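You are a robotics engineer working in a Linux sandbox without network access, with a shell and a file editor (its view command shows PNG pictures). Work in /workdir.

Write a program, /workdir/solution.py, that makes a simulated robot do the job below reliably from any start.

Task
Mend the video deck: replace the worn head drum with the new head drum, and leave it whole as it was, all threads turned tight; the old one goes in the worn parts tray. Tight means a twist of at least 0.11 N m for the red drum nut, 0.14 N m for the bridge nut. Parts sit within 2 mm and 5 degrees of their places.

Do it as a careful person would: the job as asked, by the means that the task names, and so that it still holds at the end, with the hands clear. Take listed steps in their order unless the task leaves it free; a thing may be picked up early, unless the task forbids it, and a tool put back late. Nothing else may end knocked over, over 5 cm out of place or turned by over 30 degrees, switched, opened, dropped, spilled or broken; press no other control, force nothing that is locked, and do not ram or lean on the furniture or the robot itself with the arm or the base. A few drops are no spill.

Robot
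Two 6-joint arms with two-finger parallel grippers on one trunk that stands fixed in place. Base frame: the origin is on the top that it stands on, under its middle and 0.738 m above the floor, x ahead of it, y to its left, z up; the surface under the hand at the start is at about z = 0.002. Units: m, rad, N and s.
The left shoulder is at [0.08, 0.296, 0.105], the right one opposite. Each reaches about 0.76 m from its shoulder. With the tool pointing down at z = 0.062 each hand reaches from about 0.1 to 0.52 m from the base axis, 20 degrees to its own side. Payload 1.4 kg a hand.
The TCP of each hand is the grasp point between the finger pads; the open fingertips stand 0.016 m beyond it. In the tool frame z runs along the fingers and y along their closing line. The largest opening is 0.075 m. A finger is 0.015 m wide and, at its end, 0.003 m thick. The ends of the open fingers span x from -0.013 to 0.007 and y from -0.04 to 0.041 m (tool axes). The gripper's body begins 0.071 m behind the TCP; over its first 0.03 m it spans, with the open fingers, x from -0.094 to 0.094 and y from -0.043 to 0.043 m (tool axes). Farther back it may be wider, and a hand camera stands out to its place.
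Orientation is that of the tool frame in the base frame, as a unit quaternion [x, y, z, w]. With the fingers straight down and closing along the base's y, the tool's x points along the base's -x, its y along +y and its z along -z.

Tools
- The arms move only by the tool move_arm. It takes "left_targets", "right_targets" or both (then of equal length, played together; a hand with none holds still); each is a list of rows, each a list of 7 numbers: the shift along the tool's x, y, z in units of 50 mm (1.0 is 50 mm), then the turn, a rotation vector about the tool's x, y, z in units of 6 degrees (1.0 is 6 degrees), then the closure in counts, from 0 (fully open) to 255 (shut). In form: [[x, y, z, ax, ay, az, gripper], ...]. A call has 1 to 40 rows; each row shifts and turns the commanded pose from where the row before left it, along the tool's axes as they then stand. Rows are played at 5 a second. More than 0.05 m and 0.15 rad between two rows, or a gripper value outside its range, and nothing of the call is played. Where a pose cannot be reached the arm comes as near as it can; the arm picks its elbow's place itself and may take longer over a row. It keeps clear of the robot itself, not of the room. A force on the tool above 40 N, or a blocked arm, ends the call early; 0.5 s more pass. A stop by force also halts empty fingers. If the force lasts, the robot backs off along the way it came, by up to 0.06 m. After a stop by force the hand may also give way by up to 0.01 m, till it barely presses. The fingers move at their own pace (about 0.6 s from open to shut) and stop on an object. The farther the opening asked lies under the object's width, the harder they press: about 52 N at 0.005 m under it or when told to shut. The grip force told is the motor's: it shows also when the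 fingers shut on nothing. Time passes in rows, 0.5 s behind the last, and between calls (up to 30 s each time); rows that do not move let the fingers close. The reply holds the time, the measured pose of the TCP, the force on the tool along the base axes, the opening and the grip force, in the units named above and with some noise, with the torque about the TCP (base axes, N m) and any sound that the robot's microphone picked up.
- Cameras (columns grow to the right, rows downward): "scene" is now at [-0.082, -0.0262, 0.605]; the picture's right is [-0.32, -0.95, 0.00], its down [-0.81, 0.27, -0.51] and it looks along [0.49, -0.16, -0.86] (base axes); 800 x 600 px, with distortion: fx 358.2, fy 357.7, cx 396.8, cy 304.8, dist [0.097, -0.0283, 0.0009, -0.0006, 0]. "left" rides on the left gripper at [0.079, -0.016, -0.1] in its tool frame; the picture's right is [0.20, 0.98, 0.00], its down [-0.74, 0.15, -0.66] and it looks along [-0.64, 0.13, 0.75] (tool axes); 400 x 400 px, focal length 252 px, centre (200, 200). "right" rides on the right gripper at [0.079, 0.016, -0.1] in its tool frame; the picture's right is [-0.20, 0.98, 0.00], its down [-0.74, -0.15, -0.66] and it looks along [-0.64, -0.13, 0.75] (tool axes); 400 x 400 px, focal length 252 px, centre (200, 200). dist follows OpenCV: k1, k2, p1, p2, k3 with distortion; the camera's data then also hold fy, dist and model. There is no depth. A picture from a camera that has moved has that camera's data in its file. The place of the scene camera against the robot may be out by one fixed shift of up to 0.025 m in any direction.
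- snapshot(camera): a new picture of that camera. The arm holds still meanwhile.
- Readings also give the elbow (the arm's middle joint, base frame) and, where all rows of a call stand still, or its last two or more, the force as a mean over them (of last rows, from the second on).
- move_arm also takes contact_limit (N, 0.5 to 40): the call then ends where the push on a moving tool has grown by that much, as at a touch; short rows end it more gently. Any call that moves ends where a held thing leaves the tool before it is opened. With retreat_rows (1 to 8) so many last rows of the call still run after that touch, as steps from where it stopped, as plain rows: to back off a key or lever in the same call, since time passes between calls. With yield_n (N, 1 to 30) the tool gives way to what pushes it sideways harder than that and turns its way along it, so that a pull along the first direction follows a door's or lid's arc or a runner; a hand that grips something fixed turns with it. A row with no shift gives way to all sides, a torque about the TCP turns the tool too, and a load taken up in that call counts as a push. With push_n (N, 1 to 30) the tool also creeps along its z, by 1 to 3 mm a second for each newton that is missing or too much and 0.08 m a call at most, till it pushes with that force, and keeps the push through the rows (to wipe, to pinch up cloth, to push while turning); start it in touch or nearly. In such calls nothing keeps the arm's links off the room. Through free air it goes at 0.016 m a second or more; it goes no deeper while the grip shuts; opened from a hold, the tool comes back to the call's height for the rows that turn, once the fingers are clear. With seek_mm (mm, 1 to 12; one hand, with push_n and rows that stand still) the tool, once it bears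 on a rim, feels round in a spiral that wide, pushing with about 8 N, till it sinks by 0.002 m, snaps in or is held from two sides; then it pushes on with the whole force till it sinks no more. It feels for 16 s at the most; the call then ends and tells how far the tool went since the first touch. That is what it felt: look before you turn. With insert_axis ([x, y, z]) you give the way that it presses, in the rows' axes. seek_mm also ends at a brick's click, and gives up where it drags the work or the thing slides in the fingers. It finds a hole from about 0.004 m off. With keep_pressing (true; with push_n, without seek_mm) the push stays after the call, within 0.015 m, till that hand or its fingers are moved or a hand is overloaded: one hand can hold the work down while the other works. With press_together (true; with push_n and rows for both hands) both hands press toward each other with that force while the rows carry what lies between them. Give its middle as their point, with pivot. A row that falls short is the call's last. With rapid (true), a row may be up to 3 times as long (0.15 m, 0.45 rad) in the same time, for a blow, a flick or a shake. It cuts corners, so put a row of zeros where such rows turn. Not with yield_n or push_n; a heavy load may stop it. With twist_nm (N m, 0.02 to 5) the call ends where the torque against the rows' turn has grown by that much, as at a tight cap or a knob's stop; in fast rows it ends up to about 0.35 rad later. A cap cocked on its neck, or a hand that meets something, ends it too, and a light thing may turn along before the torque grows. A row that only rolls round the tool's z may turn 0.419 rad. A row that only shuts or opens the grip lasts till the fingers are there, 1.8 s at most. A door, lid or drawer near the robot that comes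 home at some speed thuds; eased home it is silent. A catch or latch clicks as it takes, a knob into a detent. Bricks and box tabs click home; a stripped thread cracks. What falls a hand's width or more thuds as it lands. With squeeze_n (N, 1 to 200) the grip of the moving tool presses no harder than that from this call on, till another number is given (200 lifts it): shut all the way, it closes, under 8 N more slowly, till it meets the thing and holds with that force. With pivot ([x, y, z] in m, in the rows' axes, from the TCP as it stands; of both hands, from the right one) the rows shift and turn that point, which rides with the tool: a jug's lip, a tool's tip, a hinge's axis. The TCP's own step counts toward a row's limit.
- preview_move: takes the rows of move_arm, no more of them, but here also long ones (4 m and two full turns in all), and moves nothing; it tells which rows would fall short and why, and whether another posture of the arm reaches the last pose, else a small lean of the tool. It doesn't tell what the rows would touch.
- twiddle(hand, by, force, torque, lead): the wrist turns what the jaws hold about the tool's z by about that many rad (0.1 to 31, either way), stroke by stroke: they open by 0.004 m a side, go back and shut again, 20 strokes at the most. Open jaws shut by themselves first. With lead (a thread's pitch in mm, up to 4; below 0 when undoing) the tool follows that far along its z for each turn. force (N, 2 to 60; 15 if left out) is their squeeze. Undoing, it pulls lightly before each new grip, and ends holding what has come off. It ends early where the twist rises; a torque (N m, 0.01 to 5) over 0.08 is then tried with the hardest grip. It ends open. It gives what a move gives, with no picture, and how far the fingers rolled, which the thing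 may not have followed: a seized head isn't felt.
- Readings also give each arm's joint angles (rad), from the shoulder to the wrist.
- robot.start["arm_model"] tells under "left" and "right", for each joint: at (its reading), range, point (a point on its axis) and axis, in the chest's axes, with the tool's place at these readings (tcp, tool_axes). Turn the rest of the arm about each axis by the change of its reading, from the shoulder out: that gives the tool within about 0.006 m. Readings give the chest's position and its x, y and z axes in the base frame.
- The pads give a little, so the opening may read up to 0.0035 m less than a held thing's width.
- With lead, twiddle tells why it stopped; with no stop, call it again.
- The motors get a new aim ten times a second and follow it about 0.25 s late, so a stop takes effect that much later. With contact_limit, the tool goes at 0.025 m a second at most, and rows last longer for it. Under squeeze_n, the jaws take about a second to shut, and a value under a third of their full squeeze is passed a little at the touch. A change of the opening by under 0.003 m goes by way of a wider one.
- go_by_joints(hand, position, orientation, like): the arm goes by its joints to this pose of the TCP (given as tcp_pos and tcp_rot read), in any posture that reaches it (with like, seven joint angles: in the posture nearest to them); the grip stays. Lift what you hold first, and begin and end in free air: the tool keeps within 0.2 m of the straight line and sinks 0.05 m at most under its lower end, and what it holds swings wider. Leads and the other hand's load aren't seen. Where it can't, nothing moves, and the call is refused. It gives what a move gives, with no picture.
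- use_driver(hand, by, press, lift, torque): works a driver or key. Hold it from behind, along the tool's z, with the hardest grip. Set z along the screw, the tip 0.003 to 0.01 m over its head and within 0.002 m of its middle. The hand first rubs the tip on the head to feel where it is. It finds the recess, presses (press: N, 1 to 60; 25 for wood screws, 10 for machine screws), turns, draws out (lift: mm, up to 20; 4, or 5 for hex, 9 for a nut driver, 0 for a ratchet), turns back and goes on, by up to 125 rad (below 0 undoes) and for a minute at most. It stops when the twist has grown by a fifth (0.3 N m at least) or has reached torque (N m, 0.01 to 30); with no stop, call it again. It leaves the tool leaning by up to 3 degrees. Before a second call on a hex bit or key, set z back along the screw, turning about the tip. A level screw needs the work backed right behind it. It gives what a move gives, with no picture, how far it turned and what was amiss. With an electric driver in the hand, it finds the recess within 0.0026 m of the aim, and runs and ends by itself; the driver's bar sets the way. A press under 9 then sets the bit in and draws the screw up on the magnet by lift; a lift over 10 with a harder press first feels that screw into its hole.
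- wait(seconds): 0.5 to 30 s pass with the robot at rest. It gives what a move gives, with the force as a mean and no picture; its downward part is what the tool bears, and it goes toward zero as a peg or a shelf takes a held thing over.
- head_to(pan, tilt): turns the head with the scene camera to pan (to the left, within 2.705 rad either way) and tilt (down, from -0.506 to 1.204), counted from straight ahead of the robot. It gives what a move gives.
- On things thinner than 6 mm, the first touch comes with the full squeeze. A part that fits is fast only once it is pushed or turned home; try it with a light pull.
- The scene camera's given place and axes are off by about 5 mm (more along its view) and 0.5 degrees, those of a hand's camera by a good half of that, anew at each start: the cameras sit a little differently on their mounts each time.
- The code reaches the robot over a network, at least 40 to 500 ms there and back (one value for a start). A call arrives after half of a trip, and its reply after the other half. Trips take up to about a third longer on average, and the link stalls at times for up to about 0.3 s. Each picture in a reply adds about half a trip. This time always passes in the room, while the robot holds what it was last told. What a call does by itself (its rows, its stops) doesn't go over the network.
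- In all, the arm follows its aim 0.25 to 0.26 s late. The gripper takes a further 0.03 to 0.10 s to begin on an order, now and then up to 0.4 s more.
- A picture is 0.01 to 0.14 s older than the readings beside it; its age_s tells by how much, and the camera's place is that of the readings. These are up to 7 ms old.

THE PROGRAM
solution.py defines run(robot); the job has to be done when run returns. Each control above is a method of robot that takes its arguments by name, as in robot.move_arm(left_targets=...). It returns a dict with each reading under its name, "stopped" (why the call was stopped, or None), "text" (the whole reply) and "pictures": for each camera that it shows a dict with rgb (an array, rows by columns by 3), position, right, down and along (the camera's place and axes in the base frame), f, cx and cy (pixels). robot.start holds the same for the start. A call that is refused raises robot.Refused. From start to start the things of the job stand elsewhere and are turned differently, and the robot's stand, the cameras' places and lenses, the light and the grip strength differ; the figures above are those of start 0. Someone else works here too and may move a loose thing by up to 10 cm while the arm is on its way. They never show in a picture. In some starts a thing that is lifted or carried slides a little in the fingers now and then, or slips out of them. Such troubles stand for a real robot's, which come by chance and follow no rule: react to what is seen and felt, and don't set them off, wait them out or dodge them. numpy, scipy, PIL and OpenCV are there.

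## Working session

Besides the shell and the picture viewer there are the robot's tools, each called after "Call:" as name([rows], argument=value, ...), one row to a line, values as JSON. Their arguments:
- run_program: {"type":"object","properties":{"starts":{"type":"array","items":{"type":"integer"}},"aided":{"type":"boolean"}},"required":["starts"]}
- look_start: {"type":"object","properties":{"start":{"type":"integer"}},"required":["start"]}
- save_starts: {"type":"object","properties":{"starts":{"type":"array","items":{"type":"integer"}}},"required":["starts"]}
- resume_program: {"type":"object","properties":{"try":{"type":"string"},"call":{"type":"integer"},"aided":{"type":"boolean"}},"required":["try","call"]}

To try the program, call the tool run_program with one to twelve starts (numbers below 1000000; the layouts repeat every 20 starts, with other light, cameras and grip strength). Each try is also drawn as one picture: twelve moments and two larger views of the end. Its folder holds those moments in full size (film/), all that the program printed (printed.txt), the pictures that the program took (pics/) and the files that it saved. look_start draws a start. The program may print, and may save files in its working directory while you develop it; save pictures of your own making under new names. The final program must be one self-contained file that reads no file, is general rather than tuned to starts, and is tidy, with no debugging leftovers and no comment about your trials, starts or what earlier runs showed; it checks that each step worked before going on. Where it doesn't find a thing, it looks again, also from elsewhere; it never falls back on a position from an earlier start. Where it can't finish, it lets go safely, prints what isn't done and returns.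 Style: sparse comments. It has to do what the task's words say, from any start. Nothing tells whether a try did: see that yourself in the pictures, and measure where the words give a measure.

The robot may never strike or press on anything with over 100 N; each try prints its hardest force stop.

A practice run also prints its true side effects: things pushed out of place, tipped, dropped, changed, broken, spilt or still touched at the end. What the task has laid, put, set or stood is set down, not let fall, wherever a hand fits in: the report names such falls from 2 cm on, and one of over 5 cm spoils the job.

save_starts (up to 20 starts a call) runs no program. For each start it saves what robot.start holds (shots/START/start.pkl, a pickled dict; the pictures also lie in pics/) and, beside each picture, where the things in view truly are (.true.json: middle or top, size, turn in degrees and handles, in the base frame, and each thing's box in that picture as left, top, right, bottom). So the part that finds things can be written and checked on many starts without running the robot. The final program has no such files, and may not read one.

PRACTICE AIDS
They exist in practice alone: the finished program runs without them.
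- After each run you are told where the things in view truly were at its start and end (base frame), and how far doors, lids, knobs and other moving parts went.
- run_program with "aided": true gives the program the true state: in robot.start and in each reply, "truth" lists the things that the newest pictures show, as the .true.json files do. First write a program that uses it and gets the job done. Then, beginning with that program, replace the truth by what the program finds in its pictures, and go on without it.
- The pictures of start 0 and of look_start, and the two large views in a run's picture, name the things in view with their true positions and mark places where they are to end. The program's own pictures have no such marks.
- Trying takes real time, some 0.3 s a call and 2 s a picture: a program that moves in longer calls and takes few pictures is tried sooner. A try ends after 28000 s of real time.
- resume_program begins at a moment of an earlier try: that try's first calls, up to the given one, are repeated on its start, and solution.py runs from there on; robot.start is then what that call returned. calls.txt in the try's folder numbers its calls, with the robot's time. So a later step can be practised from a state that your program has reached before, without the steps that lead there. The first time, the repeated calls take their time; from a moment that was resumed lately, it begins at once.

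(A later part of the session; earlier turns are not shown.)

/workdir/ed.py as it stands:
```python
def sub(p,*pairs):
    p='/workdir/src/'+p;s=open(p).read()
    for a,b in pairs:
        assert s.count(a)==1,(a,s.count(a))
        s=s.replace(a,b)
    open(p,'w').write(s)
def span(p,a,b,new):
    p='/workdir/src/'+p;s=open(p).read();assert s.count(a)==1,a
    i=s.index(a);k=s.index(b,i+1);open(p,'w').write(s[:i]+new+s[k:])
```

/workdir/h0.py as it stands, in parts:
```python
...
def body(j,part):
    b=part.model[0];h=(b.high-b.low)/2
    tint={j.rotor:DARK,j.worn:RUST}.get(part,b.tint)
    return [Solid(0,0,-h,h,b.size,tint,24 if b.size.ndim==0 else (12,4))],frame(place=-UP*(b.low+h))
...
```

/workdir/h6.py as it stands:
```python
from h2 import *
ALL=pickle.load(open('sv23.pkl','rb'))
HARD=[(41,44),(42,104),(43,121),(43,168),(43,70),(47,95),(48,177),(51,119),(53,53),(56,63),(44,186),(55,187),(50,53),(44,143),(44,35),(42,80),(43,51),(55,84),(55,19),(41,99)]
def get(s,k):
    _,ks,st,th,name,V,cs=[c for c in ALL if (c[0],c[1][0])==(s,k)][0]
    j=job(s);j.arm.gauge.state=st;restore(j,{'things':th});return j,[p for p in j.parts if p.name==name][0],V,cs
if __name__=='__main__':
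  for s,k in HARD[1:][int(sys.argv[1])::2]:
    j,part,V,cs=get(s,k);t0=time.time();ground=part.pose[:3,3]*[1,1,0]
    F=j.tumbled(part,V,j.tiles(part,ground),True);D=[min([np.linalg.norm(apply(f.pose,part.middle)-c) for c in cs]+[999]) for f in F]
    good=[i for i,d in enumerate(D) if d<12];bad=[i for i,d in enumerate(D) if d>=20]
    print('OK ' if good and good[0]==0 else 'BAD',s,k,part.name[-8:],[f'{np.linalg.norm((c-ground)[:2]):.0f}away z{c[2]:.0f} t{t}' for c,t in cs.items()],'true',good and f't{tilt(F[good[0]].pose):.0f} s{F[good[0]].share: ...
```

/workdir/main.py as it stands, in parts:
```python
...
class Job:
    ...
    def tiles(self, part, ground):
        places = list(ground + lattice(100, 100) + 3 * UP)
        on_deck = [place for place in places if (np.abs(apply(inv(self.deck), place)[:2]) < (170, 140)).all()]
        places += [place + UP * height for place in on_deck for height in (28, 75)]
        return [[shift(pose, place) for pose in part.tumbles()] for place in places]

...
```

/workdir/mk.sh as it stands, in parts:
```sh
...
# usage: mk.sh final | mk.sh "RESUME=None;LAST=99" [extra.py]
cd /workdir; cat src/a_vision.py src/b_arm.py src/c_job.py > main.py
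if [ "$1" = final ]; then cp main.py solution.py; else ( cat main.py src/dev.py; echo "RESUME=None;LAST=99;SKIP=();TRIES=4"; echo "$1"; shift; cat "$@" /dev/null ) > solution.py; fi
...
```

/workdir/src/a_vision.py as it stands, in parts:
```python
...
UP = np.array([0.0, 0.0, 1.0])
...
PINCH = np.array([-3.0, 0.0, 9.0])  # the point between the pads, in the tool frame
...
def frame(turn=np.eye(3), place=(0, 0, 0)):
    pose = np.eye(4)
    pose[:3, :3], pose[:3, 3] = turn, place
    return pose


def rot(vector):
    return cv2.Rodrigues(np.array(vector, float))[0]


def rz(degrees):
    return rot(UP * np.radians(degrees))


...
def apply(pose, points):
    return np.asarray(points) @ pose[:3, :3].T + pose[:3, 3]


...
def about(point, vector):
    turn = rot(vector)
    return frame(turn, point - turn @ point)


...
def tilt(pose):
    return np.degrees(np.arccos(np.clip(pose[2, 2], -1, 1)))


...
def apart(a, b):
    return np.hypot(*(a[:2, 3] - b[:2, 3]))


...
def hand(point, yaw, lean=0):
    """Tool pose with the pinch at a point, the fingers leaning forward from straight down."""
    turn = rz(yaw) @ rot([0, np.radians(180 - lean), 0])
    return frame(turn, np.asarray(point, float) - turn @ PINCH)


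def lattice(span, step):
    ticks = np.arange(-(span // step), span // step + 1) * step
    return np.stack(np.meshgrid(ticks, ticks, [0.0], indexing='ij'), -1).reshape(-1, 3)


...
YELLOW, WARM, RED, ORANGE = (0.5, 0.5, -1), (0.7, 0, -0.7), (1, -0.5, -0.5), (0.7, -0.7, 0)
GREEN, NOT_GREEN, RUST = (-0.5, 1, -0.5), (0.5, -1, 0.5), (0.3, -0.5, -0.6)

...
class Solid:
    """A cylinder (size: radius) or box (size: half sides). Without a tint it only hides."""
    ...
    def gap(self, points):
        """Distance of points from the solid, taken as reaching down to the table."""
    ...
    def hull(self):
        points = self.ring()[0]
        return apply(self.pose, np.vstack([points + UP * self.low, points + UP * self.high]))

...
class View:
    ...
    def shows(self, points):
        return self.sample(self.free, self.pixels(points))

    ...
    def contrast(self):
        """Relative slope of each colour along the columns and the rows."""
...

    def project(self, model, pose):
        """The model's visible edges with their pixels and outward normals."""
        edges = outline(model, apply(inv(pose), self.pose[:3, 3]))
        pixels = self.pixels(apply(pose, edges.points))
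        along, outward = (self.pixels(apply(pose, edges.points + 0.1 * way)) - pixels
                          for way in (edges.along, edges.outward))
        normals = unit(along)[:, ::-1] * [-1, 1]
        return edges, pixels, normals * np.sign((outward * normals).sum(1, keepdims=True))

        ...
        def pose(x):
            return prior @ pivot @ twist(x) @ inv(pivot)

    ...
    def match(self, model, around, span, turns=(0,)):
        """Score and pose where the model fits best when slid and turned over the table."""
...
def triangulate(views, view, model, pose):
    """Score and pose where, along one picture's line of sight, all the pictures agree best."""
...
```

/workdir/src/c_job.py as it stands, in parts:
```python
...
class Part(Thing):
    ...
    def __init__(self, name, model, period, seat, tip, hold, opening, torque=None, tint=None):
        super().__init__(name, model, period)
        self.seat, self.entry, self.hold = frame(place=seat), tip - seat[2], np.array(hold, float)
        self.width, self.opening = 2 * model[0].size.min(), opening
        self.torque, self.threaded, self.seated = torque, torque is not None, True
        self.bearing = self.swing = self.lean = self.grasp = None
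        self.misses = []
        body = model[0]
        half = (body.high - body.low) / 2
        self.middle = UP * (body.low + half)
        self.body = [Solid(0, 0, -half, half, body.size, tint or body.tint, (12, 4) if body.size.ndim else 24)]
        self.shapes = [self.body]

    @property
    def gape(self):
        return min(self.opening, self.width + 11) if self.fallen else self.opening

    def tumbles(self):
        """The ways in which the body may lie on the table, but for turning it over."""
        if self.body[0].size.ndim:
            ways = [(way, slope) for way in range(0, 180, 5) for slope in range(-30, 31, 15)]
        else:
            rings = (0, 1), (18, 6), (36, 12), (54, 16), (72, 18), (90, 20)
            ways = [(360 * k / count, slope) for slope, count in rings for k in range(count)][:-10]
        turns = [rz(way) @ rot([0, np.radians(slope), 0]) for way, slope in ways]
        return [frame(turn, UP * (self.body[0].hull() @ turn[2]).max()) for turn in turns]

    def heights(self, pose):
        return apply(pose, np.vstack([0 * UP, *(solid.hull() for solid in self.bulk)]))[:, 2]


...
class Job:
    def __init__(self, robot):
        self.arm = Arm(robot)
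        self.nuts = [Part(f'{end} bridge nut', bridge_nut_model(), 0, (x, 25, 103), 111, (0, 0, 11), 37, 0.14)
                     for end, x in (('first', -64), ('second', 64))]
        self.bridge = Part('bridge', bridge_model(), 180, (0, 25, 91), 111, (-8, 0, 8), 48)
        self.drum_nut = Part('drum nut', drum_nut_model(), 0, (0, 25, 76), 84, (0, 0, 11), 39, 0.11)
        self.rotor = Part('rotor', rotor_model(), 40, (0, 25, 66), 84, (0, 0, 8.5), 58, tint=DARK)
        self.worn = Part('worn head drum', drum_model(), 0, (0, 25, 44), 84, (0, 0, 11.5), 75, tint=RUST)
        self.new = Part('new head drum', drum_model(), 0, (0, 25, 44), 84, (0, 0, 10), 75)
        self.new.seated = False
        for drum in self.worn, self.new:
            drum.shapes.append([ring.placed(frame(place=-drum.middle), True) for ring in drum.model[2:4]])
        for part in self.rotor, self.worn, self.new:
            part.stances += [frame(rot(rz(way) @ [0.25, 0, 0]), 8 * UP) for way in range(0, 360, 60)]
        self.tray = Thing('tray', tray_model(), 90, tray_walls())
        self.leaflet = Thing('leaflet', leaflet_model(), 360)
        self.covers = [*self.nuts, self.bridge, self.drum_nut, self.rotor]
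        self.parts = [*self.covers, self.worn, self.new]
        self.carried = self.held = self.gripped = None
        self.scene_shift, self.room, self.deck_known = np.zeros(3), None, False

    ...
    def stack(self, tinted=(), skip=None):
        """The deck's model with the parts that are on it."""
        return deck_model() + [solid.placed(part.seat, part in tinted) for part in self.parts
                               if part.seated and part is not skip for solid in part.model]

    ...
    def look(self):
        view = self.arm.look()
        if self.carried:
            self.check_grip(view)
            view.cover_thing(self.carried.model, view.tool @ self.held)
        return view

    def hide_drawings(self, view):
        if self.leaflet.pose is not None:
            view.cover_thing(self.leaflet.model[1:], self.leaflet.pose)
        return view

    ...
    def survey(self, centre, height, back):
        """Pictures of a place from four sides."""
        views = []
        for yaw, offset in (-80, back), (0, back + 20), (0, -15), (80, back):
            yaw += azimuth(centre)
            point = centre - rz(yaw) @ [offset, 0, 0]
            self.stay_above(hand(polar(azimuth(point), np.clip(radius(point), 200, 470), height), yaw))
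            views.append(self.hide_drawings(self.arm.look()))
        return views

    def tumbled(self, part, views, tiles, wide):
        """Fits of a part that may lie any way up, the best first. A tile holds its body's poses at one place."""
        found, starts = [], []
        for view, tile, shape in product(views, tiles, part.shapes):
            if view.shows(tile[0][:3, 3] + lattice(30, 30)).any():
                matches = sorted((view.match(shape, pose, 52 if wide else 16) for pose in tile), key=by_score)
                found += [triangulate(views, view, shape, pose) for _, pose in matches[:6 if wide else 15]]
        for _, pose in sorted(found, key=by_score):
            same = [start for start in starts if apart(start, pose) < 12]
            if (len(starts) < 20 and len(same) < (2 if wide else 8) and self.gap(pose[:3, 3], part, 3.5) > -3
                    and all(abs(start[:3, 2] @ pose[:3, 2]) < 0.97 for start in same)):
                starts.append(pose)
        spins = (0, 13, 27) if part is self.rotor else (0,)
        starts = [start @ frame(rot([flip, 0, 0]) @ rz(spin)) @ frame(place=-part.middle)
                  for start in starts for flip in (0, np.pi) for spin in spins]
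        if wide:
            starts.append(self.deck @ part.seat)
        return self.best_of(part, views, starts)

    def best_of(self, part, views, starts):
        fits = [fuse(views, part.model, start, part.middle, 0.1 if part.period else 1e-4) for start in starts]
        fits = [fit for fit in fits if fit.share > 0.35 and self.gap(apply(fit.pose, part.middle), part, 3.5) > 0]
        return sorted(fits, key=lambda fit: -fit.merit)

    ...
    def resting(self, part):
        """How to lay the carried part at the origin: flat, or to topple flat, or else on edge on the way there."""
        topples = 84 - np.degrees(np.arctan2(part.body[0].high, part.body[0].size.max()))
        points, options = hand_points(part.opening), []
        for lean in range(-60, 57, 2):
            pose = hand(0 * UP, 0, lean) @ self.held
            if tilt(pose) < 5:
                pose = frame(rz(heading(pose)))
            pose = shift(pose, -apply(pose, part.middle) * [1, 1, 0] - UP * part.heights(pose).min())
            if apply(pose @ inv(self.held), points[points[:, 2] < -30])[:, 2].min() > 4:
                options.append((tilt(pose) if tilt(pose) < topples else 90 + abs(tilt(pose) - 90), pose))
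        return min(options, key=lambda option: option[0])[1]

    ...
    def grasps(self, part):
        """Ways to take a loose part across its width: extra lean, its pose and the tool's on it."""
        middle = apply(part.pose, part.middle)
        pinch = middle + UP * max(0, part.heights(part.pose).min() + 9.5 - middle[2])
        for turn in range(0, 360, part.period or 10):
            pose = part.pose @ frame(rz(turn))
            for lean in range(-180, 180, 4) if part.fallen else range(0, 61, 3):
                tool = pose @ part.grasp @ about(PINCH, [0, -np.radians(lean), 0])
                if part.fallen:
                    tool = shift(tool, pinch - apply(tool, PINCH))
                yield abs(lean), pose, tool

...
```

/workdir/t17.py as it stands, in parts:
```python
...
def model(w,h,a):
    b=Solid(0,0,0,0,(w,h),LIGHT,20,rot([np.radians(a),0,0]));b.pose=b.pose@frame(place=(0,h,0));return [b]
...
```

```bash
cd /workdir && export OMP_NUM_THREADS=1 && cat > h9.py <<'EOF'
from h6 import *
for s,k in [(56,63),(42,104),(51,119),(43,70),(48,177),(43,168)][int(sys.argv[1])::2]:
    j,part,V,cs=get(s,k);c=np.array(list(cs)[0]);ground=part.pose[:3,3]*[1,1,0];t0=time.time()
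    print(s,k,part.name,cs.values(),'gap',j.gap(c,part,3.5).round(1))
    for shape in part.shapes:
        found=[]
        for view,tile in product(V,j.tiles(part,ground)):
            if view.shows(tile[0][:3,3]+lattice(30,30)).any():
                M=sorted((view.match(shape,p,52) for p in tile),key=by_score);found+=[triangulate(V,view,shape,p) for _,p in M[:6]]
        found.sort(key=by_score);D=[np.linalg.norm(p[:3,3]-c) for _,p in found]
        print('  top',[f'{sc:.2f} d{d:.0f} g{j.gap(p[:3,3],part,3.5):.0f}' for (sc,p),d in list(zip(found,D))[:40:8]],'true',[f'#{i} {found[i][0]:.2f} d{d:.0f} t{tilt(found[i][1]):.0f} g{j.gap(found[i][1][:3,3],part,3.5):.0f}' for i,d in enumerate(D) if d<12][:3],f'{time.time()-t0:.0f}s')
EOF
(timeout 300 python3 h9.py 0 > v/h0.txt 2>&1 & timeout 300 python3 h9.py 1 > v/h1.txt 2>&1; wait); cat v/h0.txt v/h1.txt
```

```text
56 63 new head drum dict_values([35]) gap 22.2
  top ['0.68 d59 g-3', '0.61 d63 g-13', '0.58 d62 g-6', '0.56 d77 g-12', '0.54 d64 g-11'] true ['#74 0.48 d9 t18 g13', '#135 0.42 d7 t90 g18', '#158 0.41 d12 t18 g11'] 7s
  top ['0.40 d80 g-13', '0.36 d80 g-13', '0.29 d81 g-12', '0.26 d84 g-9', '0.24 d81 g-9'] true ['#4 0.37 d7 t36 g16', '#5 0.37 d7 t36 g16', '#7 0.37 d6 t36 g18'] 19s
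51 119 rotor dict_values([147]) gap 15.0
  top ['0.65 d62 g-8', '0.63 d62 g-6', '0.60 d61 g-8', '0.56 d61 g-8', '0.51 d68 g-13'] true ['#144 0.37 d11 t54 g12', '#217 0.33 d10 t36 g14', '#227 0.32 d11 t54 g21'] 5s
48 177 new head drum dict_values([76]) gap 9.7
  top ['0.53 d74 g-3', '0.48 d29 g-1', '0.47 d13 g6', '0.45 d77 g-6', '0.44 d37 g3'] true ['#20 0.46 d8 t18 g3', '#66 0.41 d11 t54 g7', '#271 0.31 d4 t0 g13'] 8s
  top ['0.26 d201 g6', '0.23 d94 g-2', '0.22 d71 g-6', '0.21 d61 g3', '0.20 d66 g3'] true [] 19s
42 104 worn head drum dict_values([27]) gap 18.9
  top ['0.52 d12 g13', '0.47 d38 g-8', '0.45 d31 g-7', '0.42 d22 g5', '0.40 d29 g3'] true ['#1 0.51 d10 t18 g14', '#2 0.51 d10 t18 g14', '#15 0.45 d6 t18 g15'] 5s
  top ['0.58 d190 g-13', '0.48 d192 g-12', '0.42 d8 g14', '0.39 d7 g16', '0.37 d191 g-11'] true ['#15 0.42 d8 t36 g14', '#16 0.42 d8 t36 g14', '#17 0.42 d3 t18 g16'] 14s
43 70 rotor dict_values([48]) gap 17.6
  top ['0.66 d109 g-7', '0.61 d110 g-7', '0.56 d110 g-6', '0.52 d89 g1', '0.49 d86 g3'] true ['#70 0.43 d7 t72 g13', '#91 0.41 d12 t54 g8', '#94 0.41 d12 t54 g8'] 6s
43 168 new head drum dict_values([90]) gap 11.0
  top ['0.68 d80 g-0', '0.63 d81 g-3', '0.59 d117 g-7', '0.58 d82 g-10', '0.57 d102 g-6'] true ['#267 0.41 d10 t72 g5', '#290 0.39 d3 t72 g9', '#416 0.29 d9 t18 g8'] 8s
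  top ['0.42 d115 g-12', '0.36 d115 g-13', '0.32 d116 g-11', '0.29 d109 g-18', '0.23 d114 g-17'] true [] 19s
```

```bash
cd /workdir && export OMP_NUM_THREADS=1 && cat > p34.py <<'EOF'
from ed import *
sub('c_job.py',
("        self.width, self.opening = 2 * model[0].size.min(), opening\n","        self.opening = opening\n"),
("""    @property
    def gape(self):""","""    @property
    def on_side(self):
        \"\"\"Whether a long part has fallen so that it must be taken by its faces.\"\"\"
        return self.fallen and self.body[0].size.ndim and abs(self.pose[2, 1]) > 0.7

    @property
    def width(self):
        return self.model[0].high - 1.5 if self.on_side else 2 * self.model[0].size.min()

    @property
    def gape(self):"""),
("ways = [(way, slope) for way in range(0, 180, 5) for slope in range(-30, 31, 15)]","ways = product(range(0, 180, 5), range(-30, 31, 15), range(0, 180, 45))"),
("ways = [(360 * k / count, slope) for","ways = [(360 * k / count, slope, 0) for"),
("turns = [rz(way) @ rot([0, np.radians(slope), 0]) for way, slope in ways]","turns = Rotation.from_euler('ZYX', list(ways), degrees=True).as_matrix()"),
("""        for lean in range(-60, 57, 2):
            pose = hand(0 * UP, 0, lean) @ self.held
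""","""        for lean, roll in product(range(-60, 57, 2), (-0.6, 0.6) if part.on_side else (0,)):
            pose = frame(rot([roll, 0, 0])) @ hand(0 * UP, 0, lean) @ self.held
"""),
("options.append((tilt(pose) if tilt(pose) < topples else 90 + abs(tilt(pose) - 90), pose))\n        return min(options, key=lambda option: option[0])[1]",
 "cost = tilt(pose) if tilt(pose) < topples else 90 + abs(tilt(pose) - 90)\n                options.append((cost + pose[2, 3] / 20, pose))\n        return min(options, key=lambda option: option[0])[1]"),
("        for turn in range(0, 360, part.period or 10):\n","        square = frame(rot([np.pi / 2, 0, 0])) @ part.grasp if part.on_side else part.grasp\n        for turn in range(0, 360, part.period or 10):\n"),
("tool = pose @ part.grasp @ about(PINCH","tool = pose @ square @ about(PINCH"),
("            views.append(self.hide_drawings(self.arm.look()))\n","            views.append(self.hide_drawings(self.arm.look()))\n            views[-1].ignore(self.stack(), self.deck)\n"),
)
span('c_job.py','    def tumbled(self','    def best_of(','''    def tumbled(self, part, views, tiles, wide):
        """Fits of a part that may lie any way up, the best first. A tile holds its body's poses at one place."""
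        starts = []
        for shape in part.shapes:
            found, kept = [], []
            for view, tile in product(views, tiles):
                if view.shows(tile[0][:3, 3] + lattice(30, 30)).any():
                    matches = sorted((view.match(shape, pose, 52 if wide else 16) for pose in tile), key=by_score)
                    found += [triangulate(views, view, shape, pose) for _, pose in matches[:8 if wide else 15]]
            for _, pose in sorted(found, key=by_score):
                same = [other for other in kept if apart(other, pose) < 12]
                if (len(kept) < 18 and len(same) < (3 if wide else 8) and self.gap(pose[:3, 3], part, 3.5) > 1
                        and all(abs(other[:3, 2] @ pose[:3, 2]) < 0.97 for other in same)):
                    kept.append(pose)
            starts += kept
        spins = (0, 13, 27) if part is self.rotor else (0,)
        starts = [start @ frame(rot([flip, 0, 0]) @ rz(spin)) @ frame(place=-part.middle)
                  for start in starts for flip in (0, np.pi) for spin in spins]
        return self.best_of(part, views, starts + [self.deck @ part.seat] * wide)

''')
sub('a_vision.py',("    def project(self, model, pose):",'''    def ignore(self, model, pose):
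        """Keep the outlines of known things from drawing matches."""
        mask = np.ones(self.free.shape, np.float32)
        for solid in model:
            pixels = np.rint(self.pixels(apply(pose, solid.hull())).clip(-5000, 5000)).astype(np.int32)
            cv2.polylines(mask, [cv2.convexHull(pixels)], True, 0, 5)
        self.slopes = self.contrast() * mask[..., None]

    def project(self, model, pose):'''))
EOF
python3 p34.py; ./mk.sh "TRIES=3"; sed -i 's/j,part,V,cs=get(s,k);t0=time.time()/j,part,V,cs=get(s,k);[v.ignore(j.stack(),j.deck) for v in V];t0=time.time()/; s/HARD\[1:\]/(HARD+[(48,87),(51,63)])/' h6.py
(timeout 560 python3 h6.py 0 > v/h0.txt 2>&1 & timeout 560 python3 h6.py 1 > v/h1.txt 2>&1; wait); sort v/h0.txt v/h1.txt
```

```text
BAD 43 168 ead drum ['76away z57 t90'] true [] false s0.35 m13 24s
BAD 43 70 rotor ['77away z84 t48'] true [] false s0.48 m34 15s
BAD 44 143 rotor ['53away z31 t0'] true t108 s0.45 m12 false s0.40 m24 11s
BAD 48 177 ead drum ['44away z58 t76'] true [] false s0.38 m10 24s
BAD 51 119 rotor ['64away z42 t147'] true [] false s0.56 m31 15s
BAD 55 84 drum nut ['33away z38 t90'] true [] false s0.57 m33 7s
OK  41 44 bridge ['34away z45 t105'] true t105 s0.92 m107 false s0.39 m5 79s
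OK  41 99 ead drum ['32away z32 t47'] true t46 s0.73 m158 false s0.40 m55 18s
OK  42 104 ead drum ['90away z50 t27'] true t26 s0.94 m282 false s0.43 m6 18s
OK  42 80 rotor ['69away z47 t90'] true t132 s0.63 m46 false s0.41 m16 12s
OK  43 121 ead drum ['75away z49 t15'] true t15 s0.88 m236 false s0.42 m19 22s
OK  43 51 drum nut ['120away z38 t90'] true t92 s0.75 m57 false s0.48 m20 10s
OK  44 186 ead drum ['16away z27 t31'] true t29 s0.92 m321 false s0.47 m42 17s
OK  44 35 idge nut ['142away z9 t0', '38away z37 t90'] true t92 s0.61 m46 false s0.43 m16 9s
OK  47 95 ead drum ['56away z14 t167'] true t161 s0.66 m35 false s0.39 m21 21s
OK  48 87 bridge ['37away z46 t127'] true t129 s0.92 m131 false s0.68 m64 78s
OK  50 53 ead drum ['75away z55 t42'] true t42 s0.95 m343 false s0.44 m34 23s
OK  51 63 bridge ['36away z8 t180'] true t0 s0.74 m162 false s0.67 m56 54s
OK  53 53 ead drum ['37away z46 t18'] true t18 s0.90 m293 false s0.37 m27 16s
OK  55 187 ead drum ['57away z49 t134'] true t135 s0.86 m114 false [] 24s
OK  55 19 idge nut ['18away z9 t0', '158away z110 t0'] true t128 s0.63 m64 false s0.45 m12 8s
OK  56 63 ead drum ['56away z53 t35'] true t34 s0.86 m268 false s0.41 m9 25s
```

```bash
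cd /workdir && export OMP_NUM_THREADS=1 && cat > p35.py <<'EOF'
from ed import *
sub('c_job.py',("""        for drum in self.worn, self.new:
""","""        self.rotor.shapes.append([Solid(0, 0, 4.7, 4.7, 18.4, WARM, 36), Solid(0, 0, 4.7, 4.7, 13, COLD, 27)])
        for drum in self.worn, self.new:
"""))
sub('a_vision.py',("GREEN, NOT_GREEN, RUST = (-0.5, 1, -0.5), (0.5, -1, 0.5), (0.3, -0.5, -0.6)","GREEN, NOT_GREEN, RUST, COLD = (-0.5, 1, -0.5), (0.5, -1, 0.5), (0.3, -0.5, -0.6), (-0.7, 0, 0.7)"))
EOF
python3 p35.py; ./mk.sh "TRIES=3"; sed -i 's/(HARD+\[(48,87),(51,63)\])/eval(sys.argv[2])/' h6.py
A="[(43,70),(44,143),(42,80),(56,46)]"; (timeout 560 python3 h6.py 0 "$A" > v/h0.txt 2>&1 & timeout 560 python3 h6.py 1 "$A" > v/h1.txt 2>&1; wait); sort v/h0.txt v/h1.txt
cat runs/023_*/out.txt | grep "span 16 \[" | sed 's/ *tumbled //; s/ span 16 \[[^]]*\]//; s/ |.*//' | awk '{n=$NF; sub("m","",n); if (n+0<95) print}' | sort | tr '\n' ';'
```

```text
BAD 43 70 rotor ['77away z84 t48'] true [] false s0.48 m34 31s
OK  42 80 rotor ['69away z47 t90'] true t132 s0.63 m46 false s0.43 m23 29s
OK  44 143 rotor ['53away z31 t0'] true t1 s0.91 m247 false s0.40 m24 29s
OK  56 46 rotor ['26away z22 t52'] true t52 s0.81 m189 false s0.55 m46 29s
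bridge t167 s0.50 m28;bridge t167 s0.61 m47;bridge t168 s0.52 m28;bridge t172 s0.38 m4;bridge t174 s0.36 m2;bridge t177 s0.49 m22;bridge t178 s0.44 m7;drum nut t139 s0.73 m87;drum nut t15 s0.67 m49;drum nut t21 s0.65 m41;drum nut t85 s0.70 m71;drum nut t91 s0.77 m88;first bridge nut t53 s0.67 m42;new head drum t111 s0.38 m12;new head drum t130 s0.36 m6;new head drum t141 s0.38 m3;new head drum t143 s0.47 m17;new head drum t88 s0.67 m60;rotor t118 s0.42 m8;rotor t120 s0.40 m9;rotor t122 s0.48 m24;rotor t125 s0.53 m29;rotor t126 s0.52 m27;rotor t138 s0.45 m14;rotor t161 s0.58 m43;rotor t176 s0.37 m7;rotor t46 s0.48 m33;rotor t52 s0.35 m11;rotor t53 s0.53 m21;rotor t54 s0.46 m13;rotor t74 s0.36 m5;rotor t81 s0.46 m17;rotor t88 s0.55 m40;second bridge nut t90 s0.83 m91;second bridge nut t93 s0.77 m93;second bridge nut t94 s0.80 m81;second bridge nut t95 s0.73 m68;second bridge nut t97 s0.59 m46;worn head drum t129 s0.43 m12;worn head drum t143 s0.37 m2;worn head drum t160 s0.46 m14;worn head drum t17 s0.46 m41;worn head drum t28 s0.37 m17;worn head drum t89 s0.41 m10;worn head drum t92 s0.36 m6;
```

```bash
cd /workdir; ls; wc -l src/*.py; cat mk.sh
```

```text
arm0.py
arm1.py
ba0.py
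ba1.py
ba2.py
ba3.py
ba4.py
ba5.py
c0.pkl
dv.py
e1.py
e10.py
e11.py
e12.py
e13.py
e14.py
e15.py
e16.py
e2.py
e3.py
e4.py
e5.py
e6.py
e7.py
e8.py
e9.py
ed.py
f0.py
f1.py
f2.py
fp.json
g0.py
g1.py
g2.py
g3.py
gs.py
h0.py
h1.py
h2.py
h3.py
h4.py
h5.py
h6.py
h7.py
h8.py
h9.py
it1.pkl
k1.pkl
k1.py
k2.py
k3.py
kin.py
lib0.py
m0.py
m1.py
main.py
mk.sh
old_solution.py
p0.json
p1.json
p19.py
p2.json
p20.py
p21.py
p22.py
p23.py
p24.py
p25.py
p3.json
p30.py
p31.py
p32.py
p33.py
p34.py
p35.py
pics
pv.py
runs
shots
sm.py
solution.py
src
src_018
src_021
src_023
start0
summ.py
sv23.pkl
t1.py
t10.py
t11.py
t12.py
t13.py
t14.py
t15.py
t16.py
t17.py
t18.py
t2.py
t3.py
t4.py
t5.py
t6.py
t7.py
t8.py
t9.py
tl.py
v
vis0.py
vw.py
x0.py
  510 src/a_vision.py
  287 src/b_arm.py
  838 src/c_job.py
  100 src/dev.py
 1735 total
#!/bin/bash
# usage: mk.sh final | mk.sh "RESUME=None;LAST=99" [extra.py]
cd /workdir; cat src/a_vision.py src/b_arm.py src/c_job.py > main.py
if [ "$1" = final ]; then cp main.py solution.py; else ( cat main.py src/dev.py; echo "RESUME=None;LAST=99;SKIP=();TRIES=4"; echo "$1"; shift; cat "$@" /dev/null ) > solution.py; fi
python3 -c "import solution"
```

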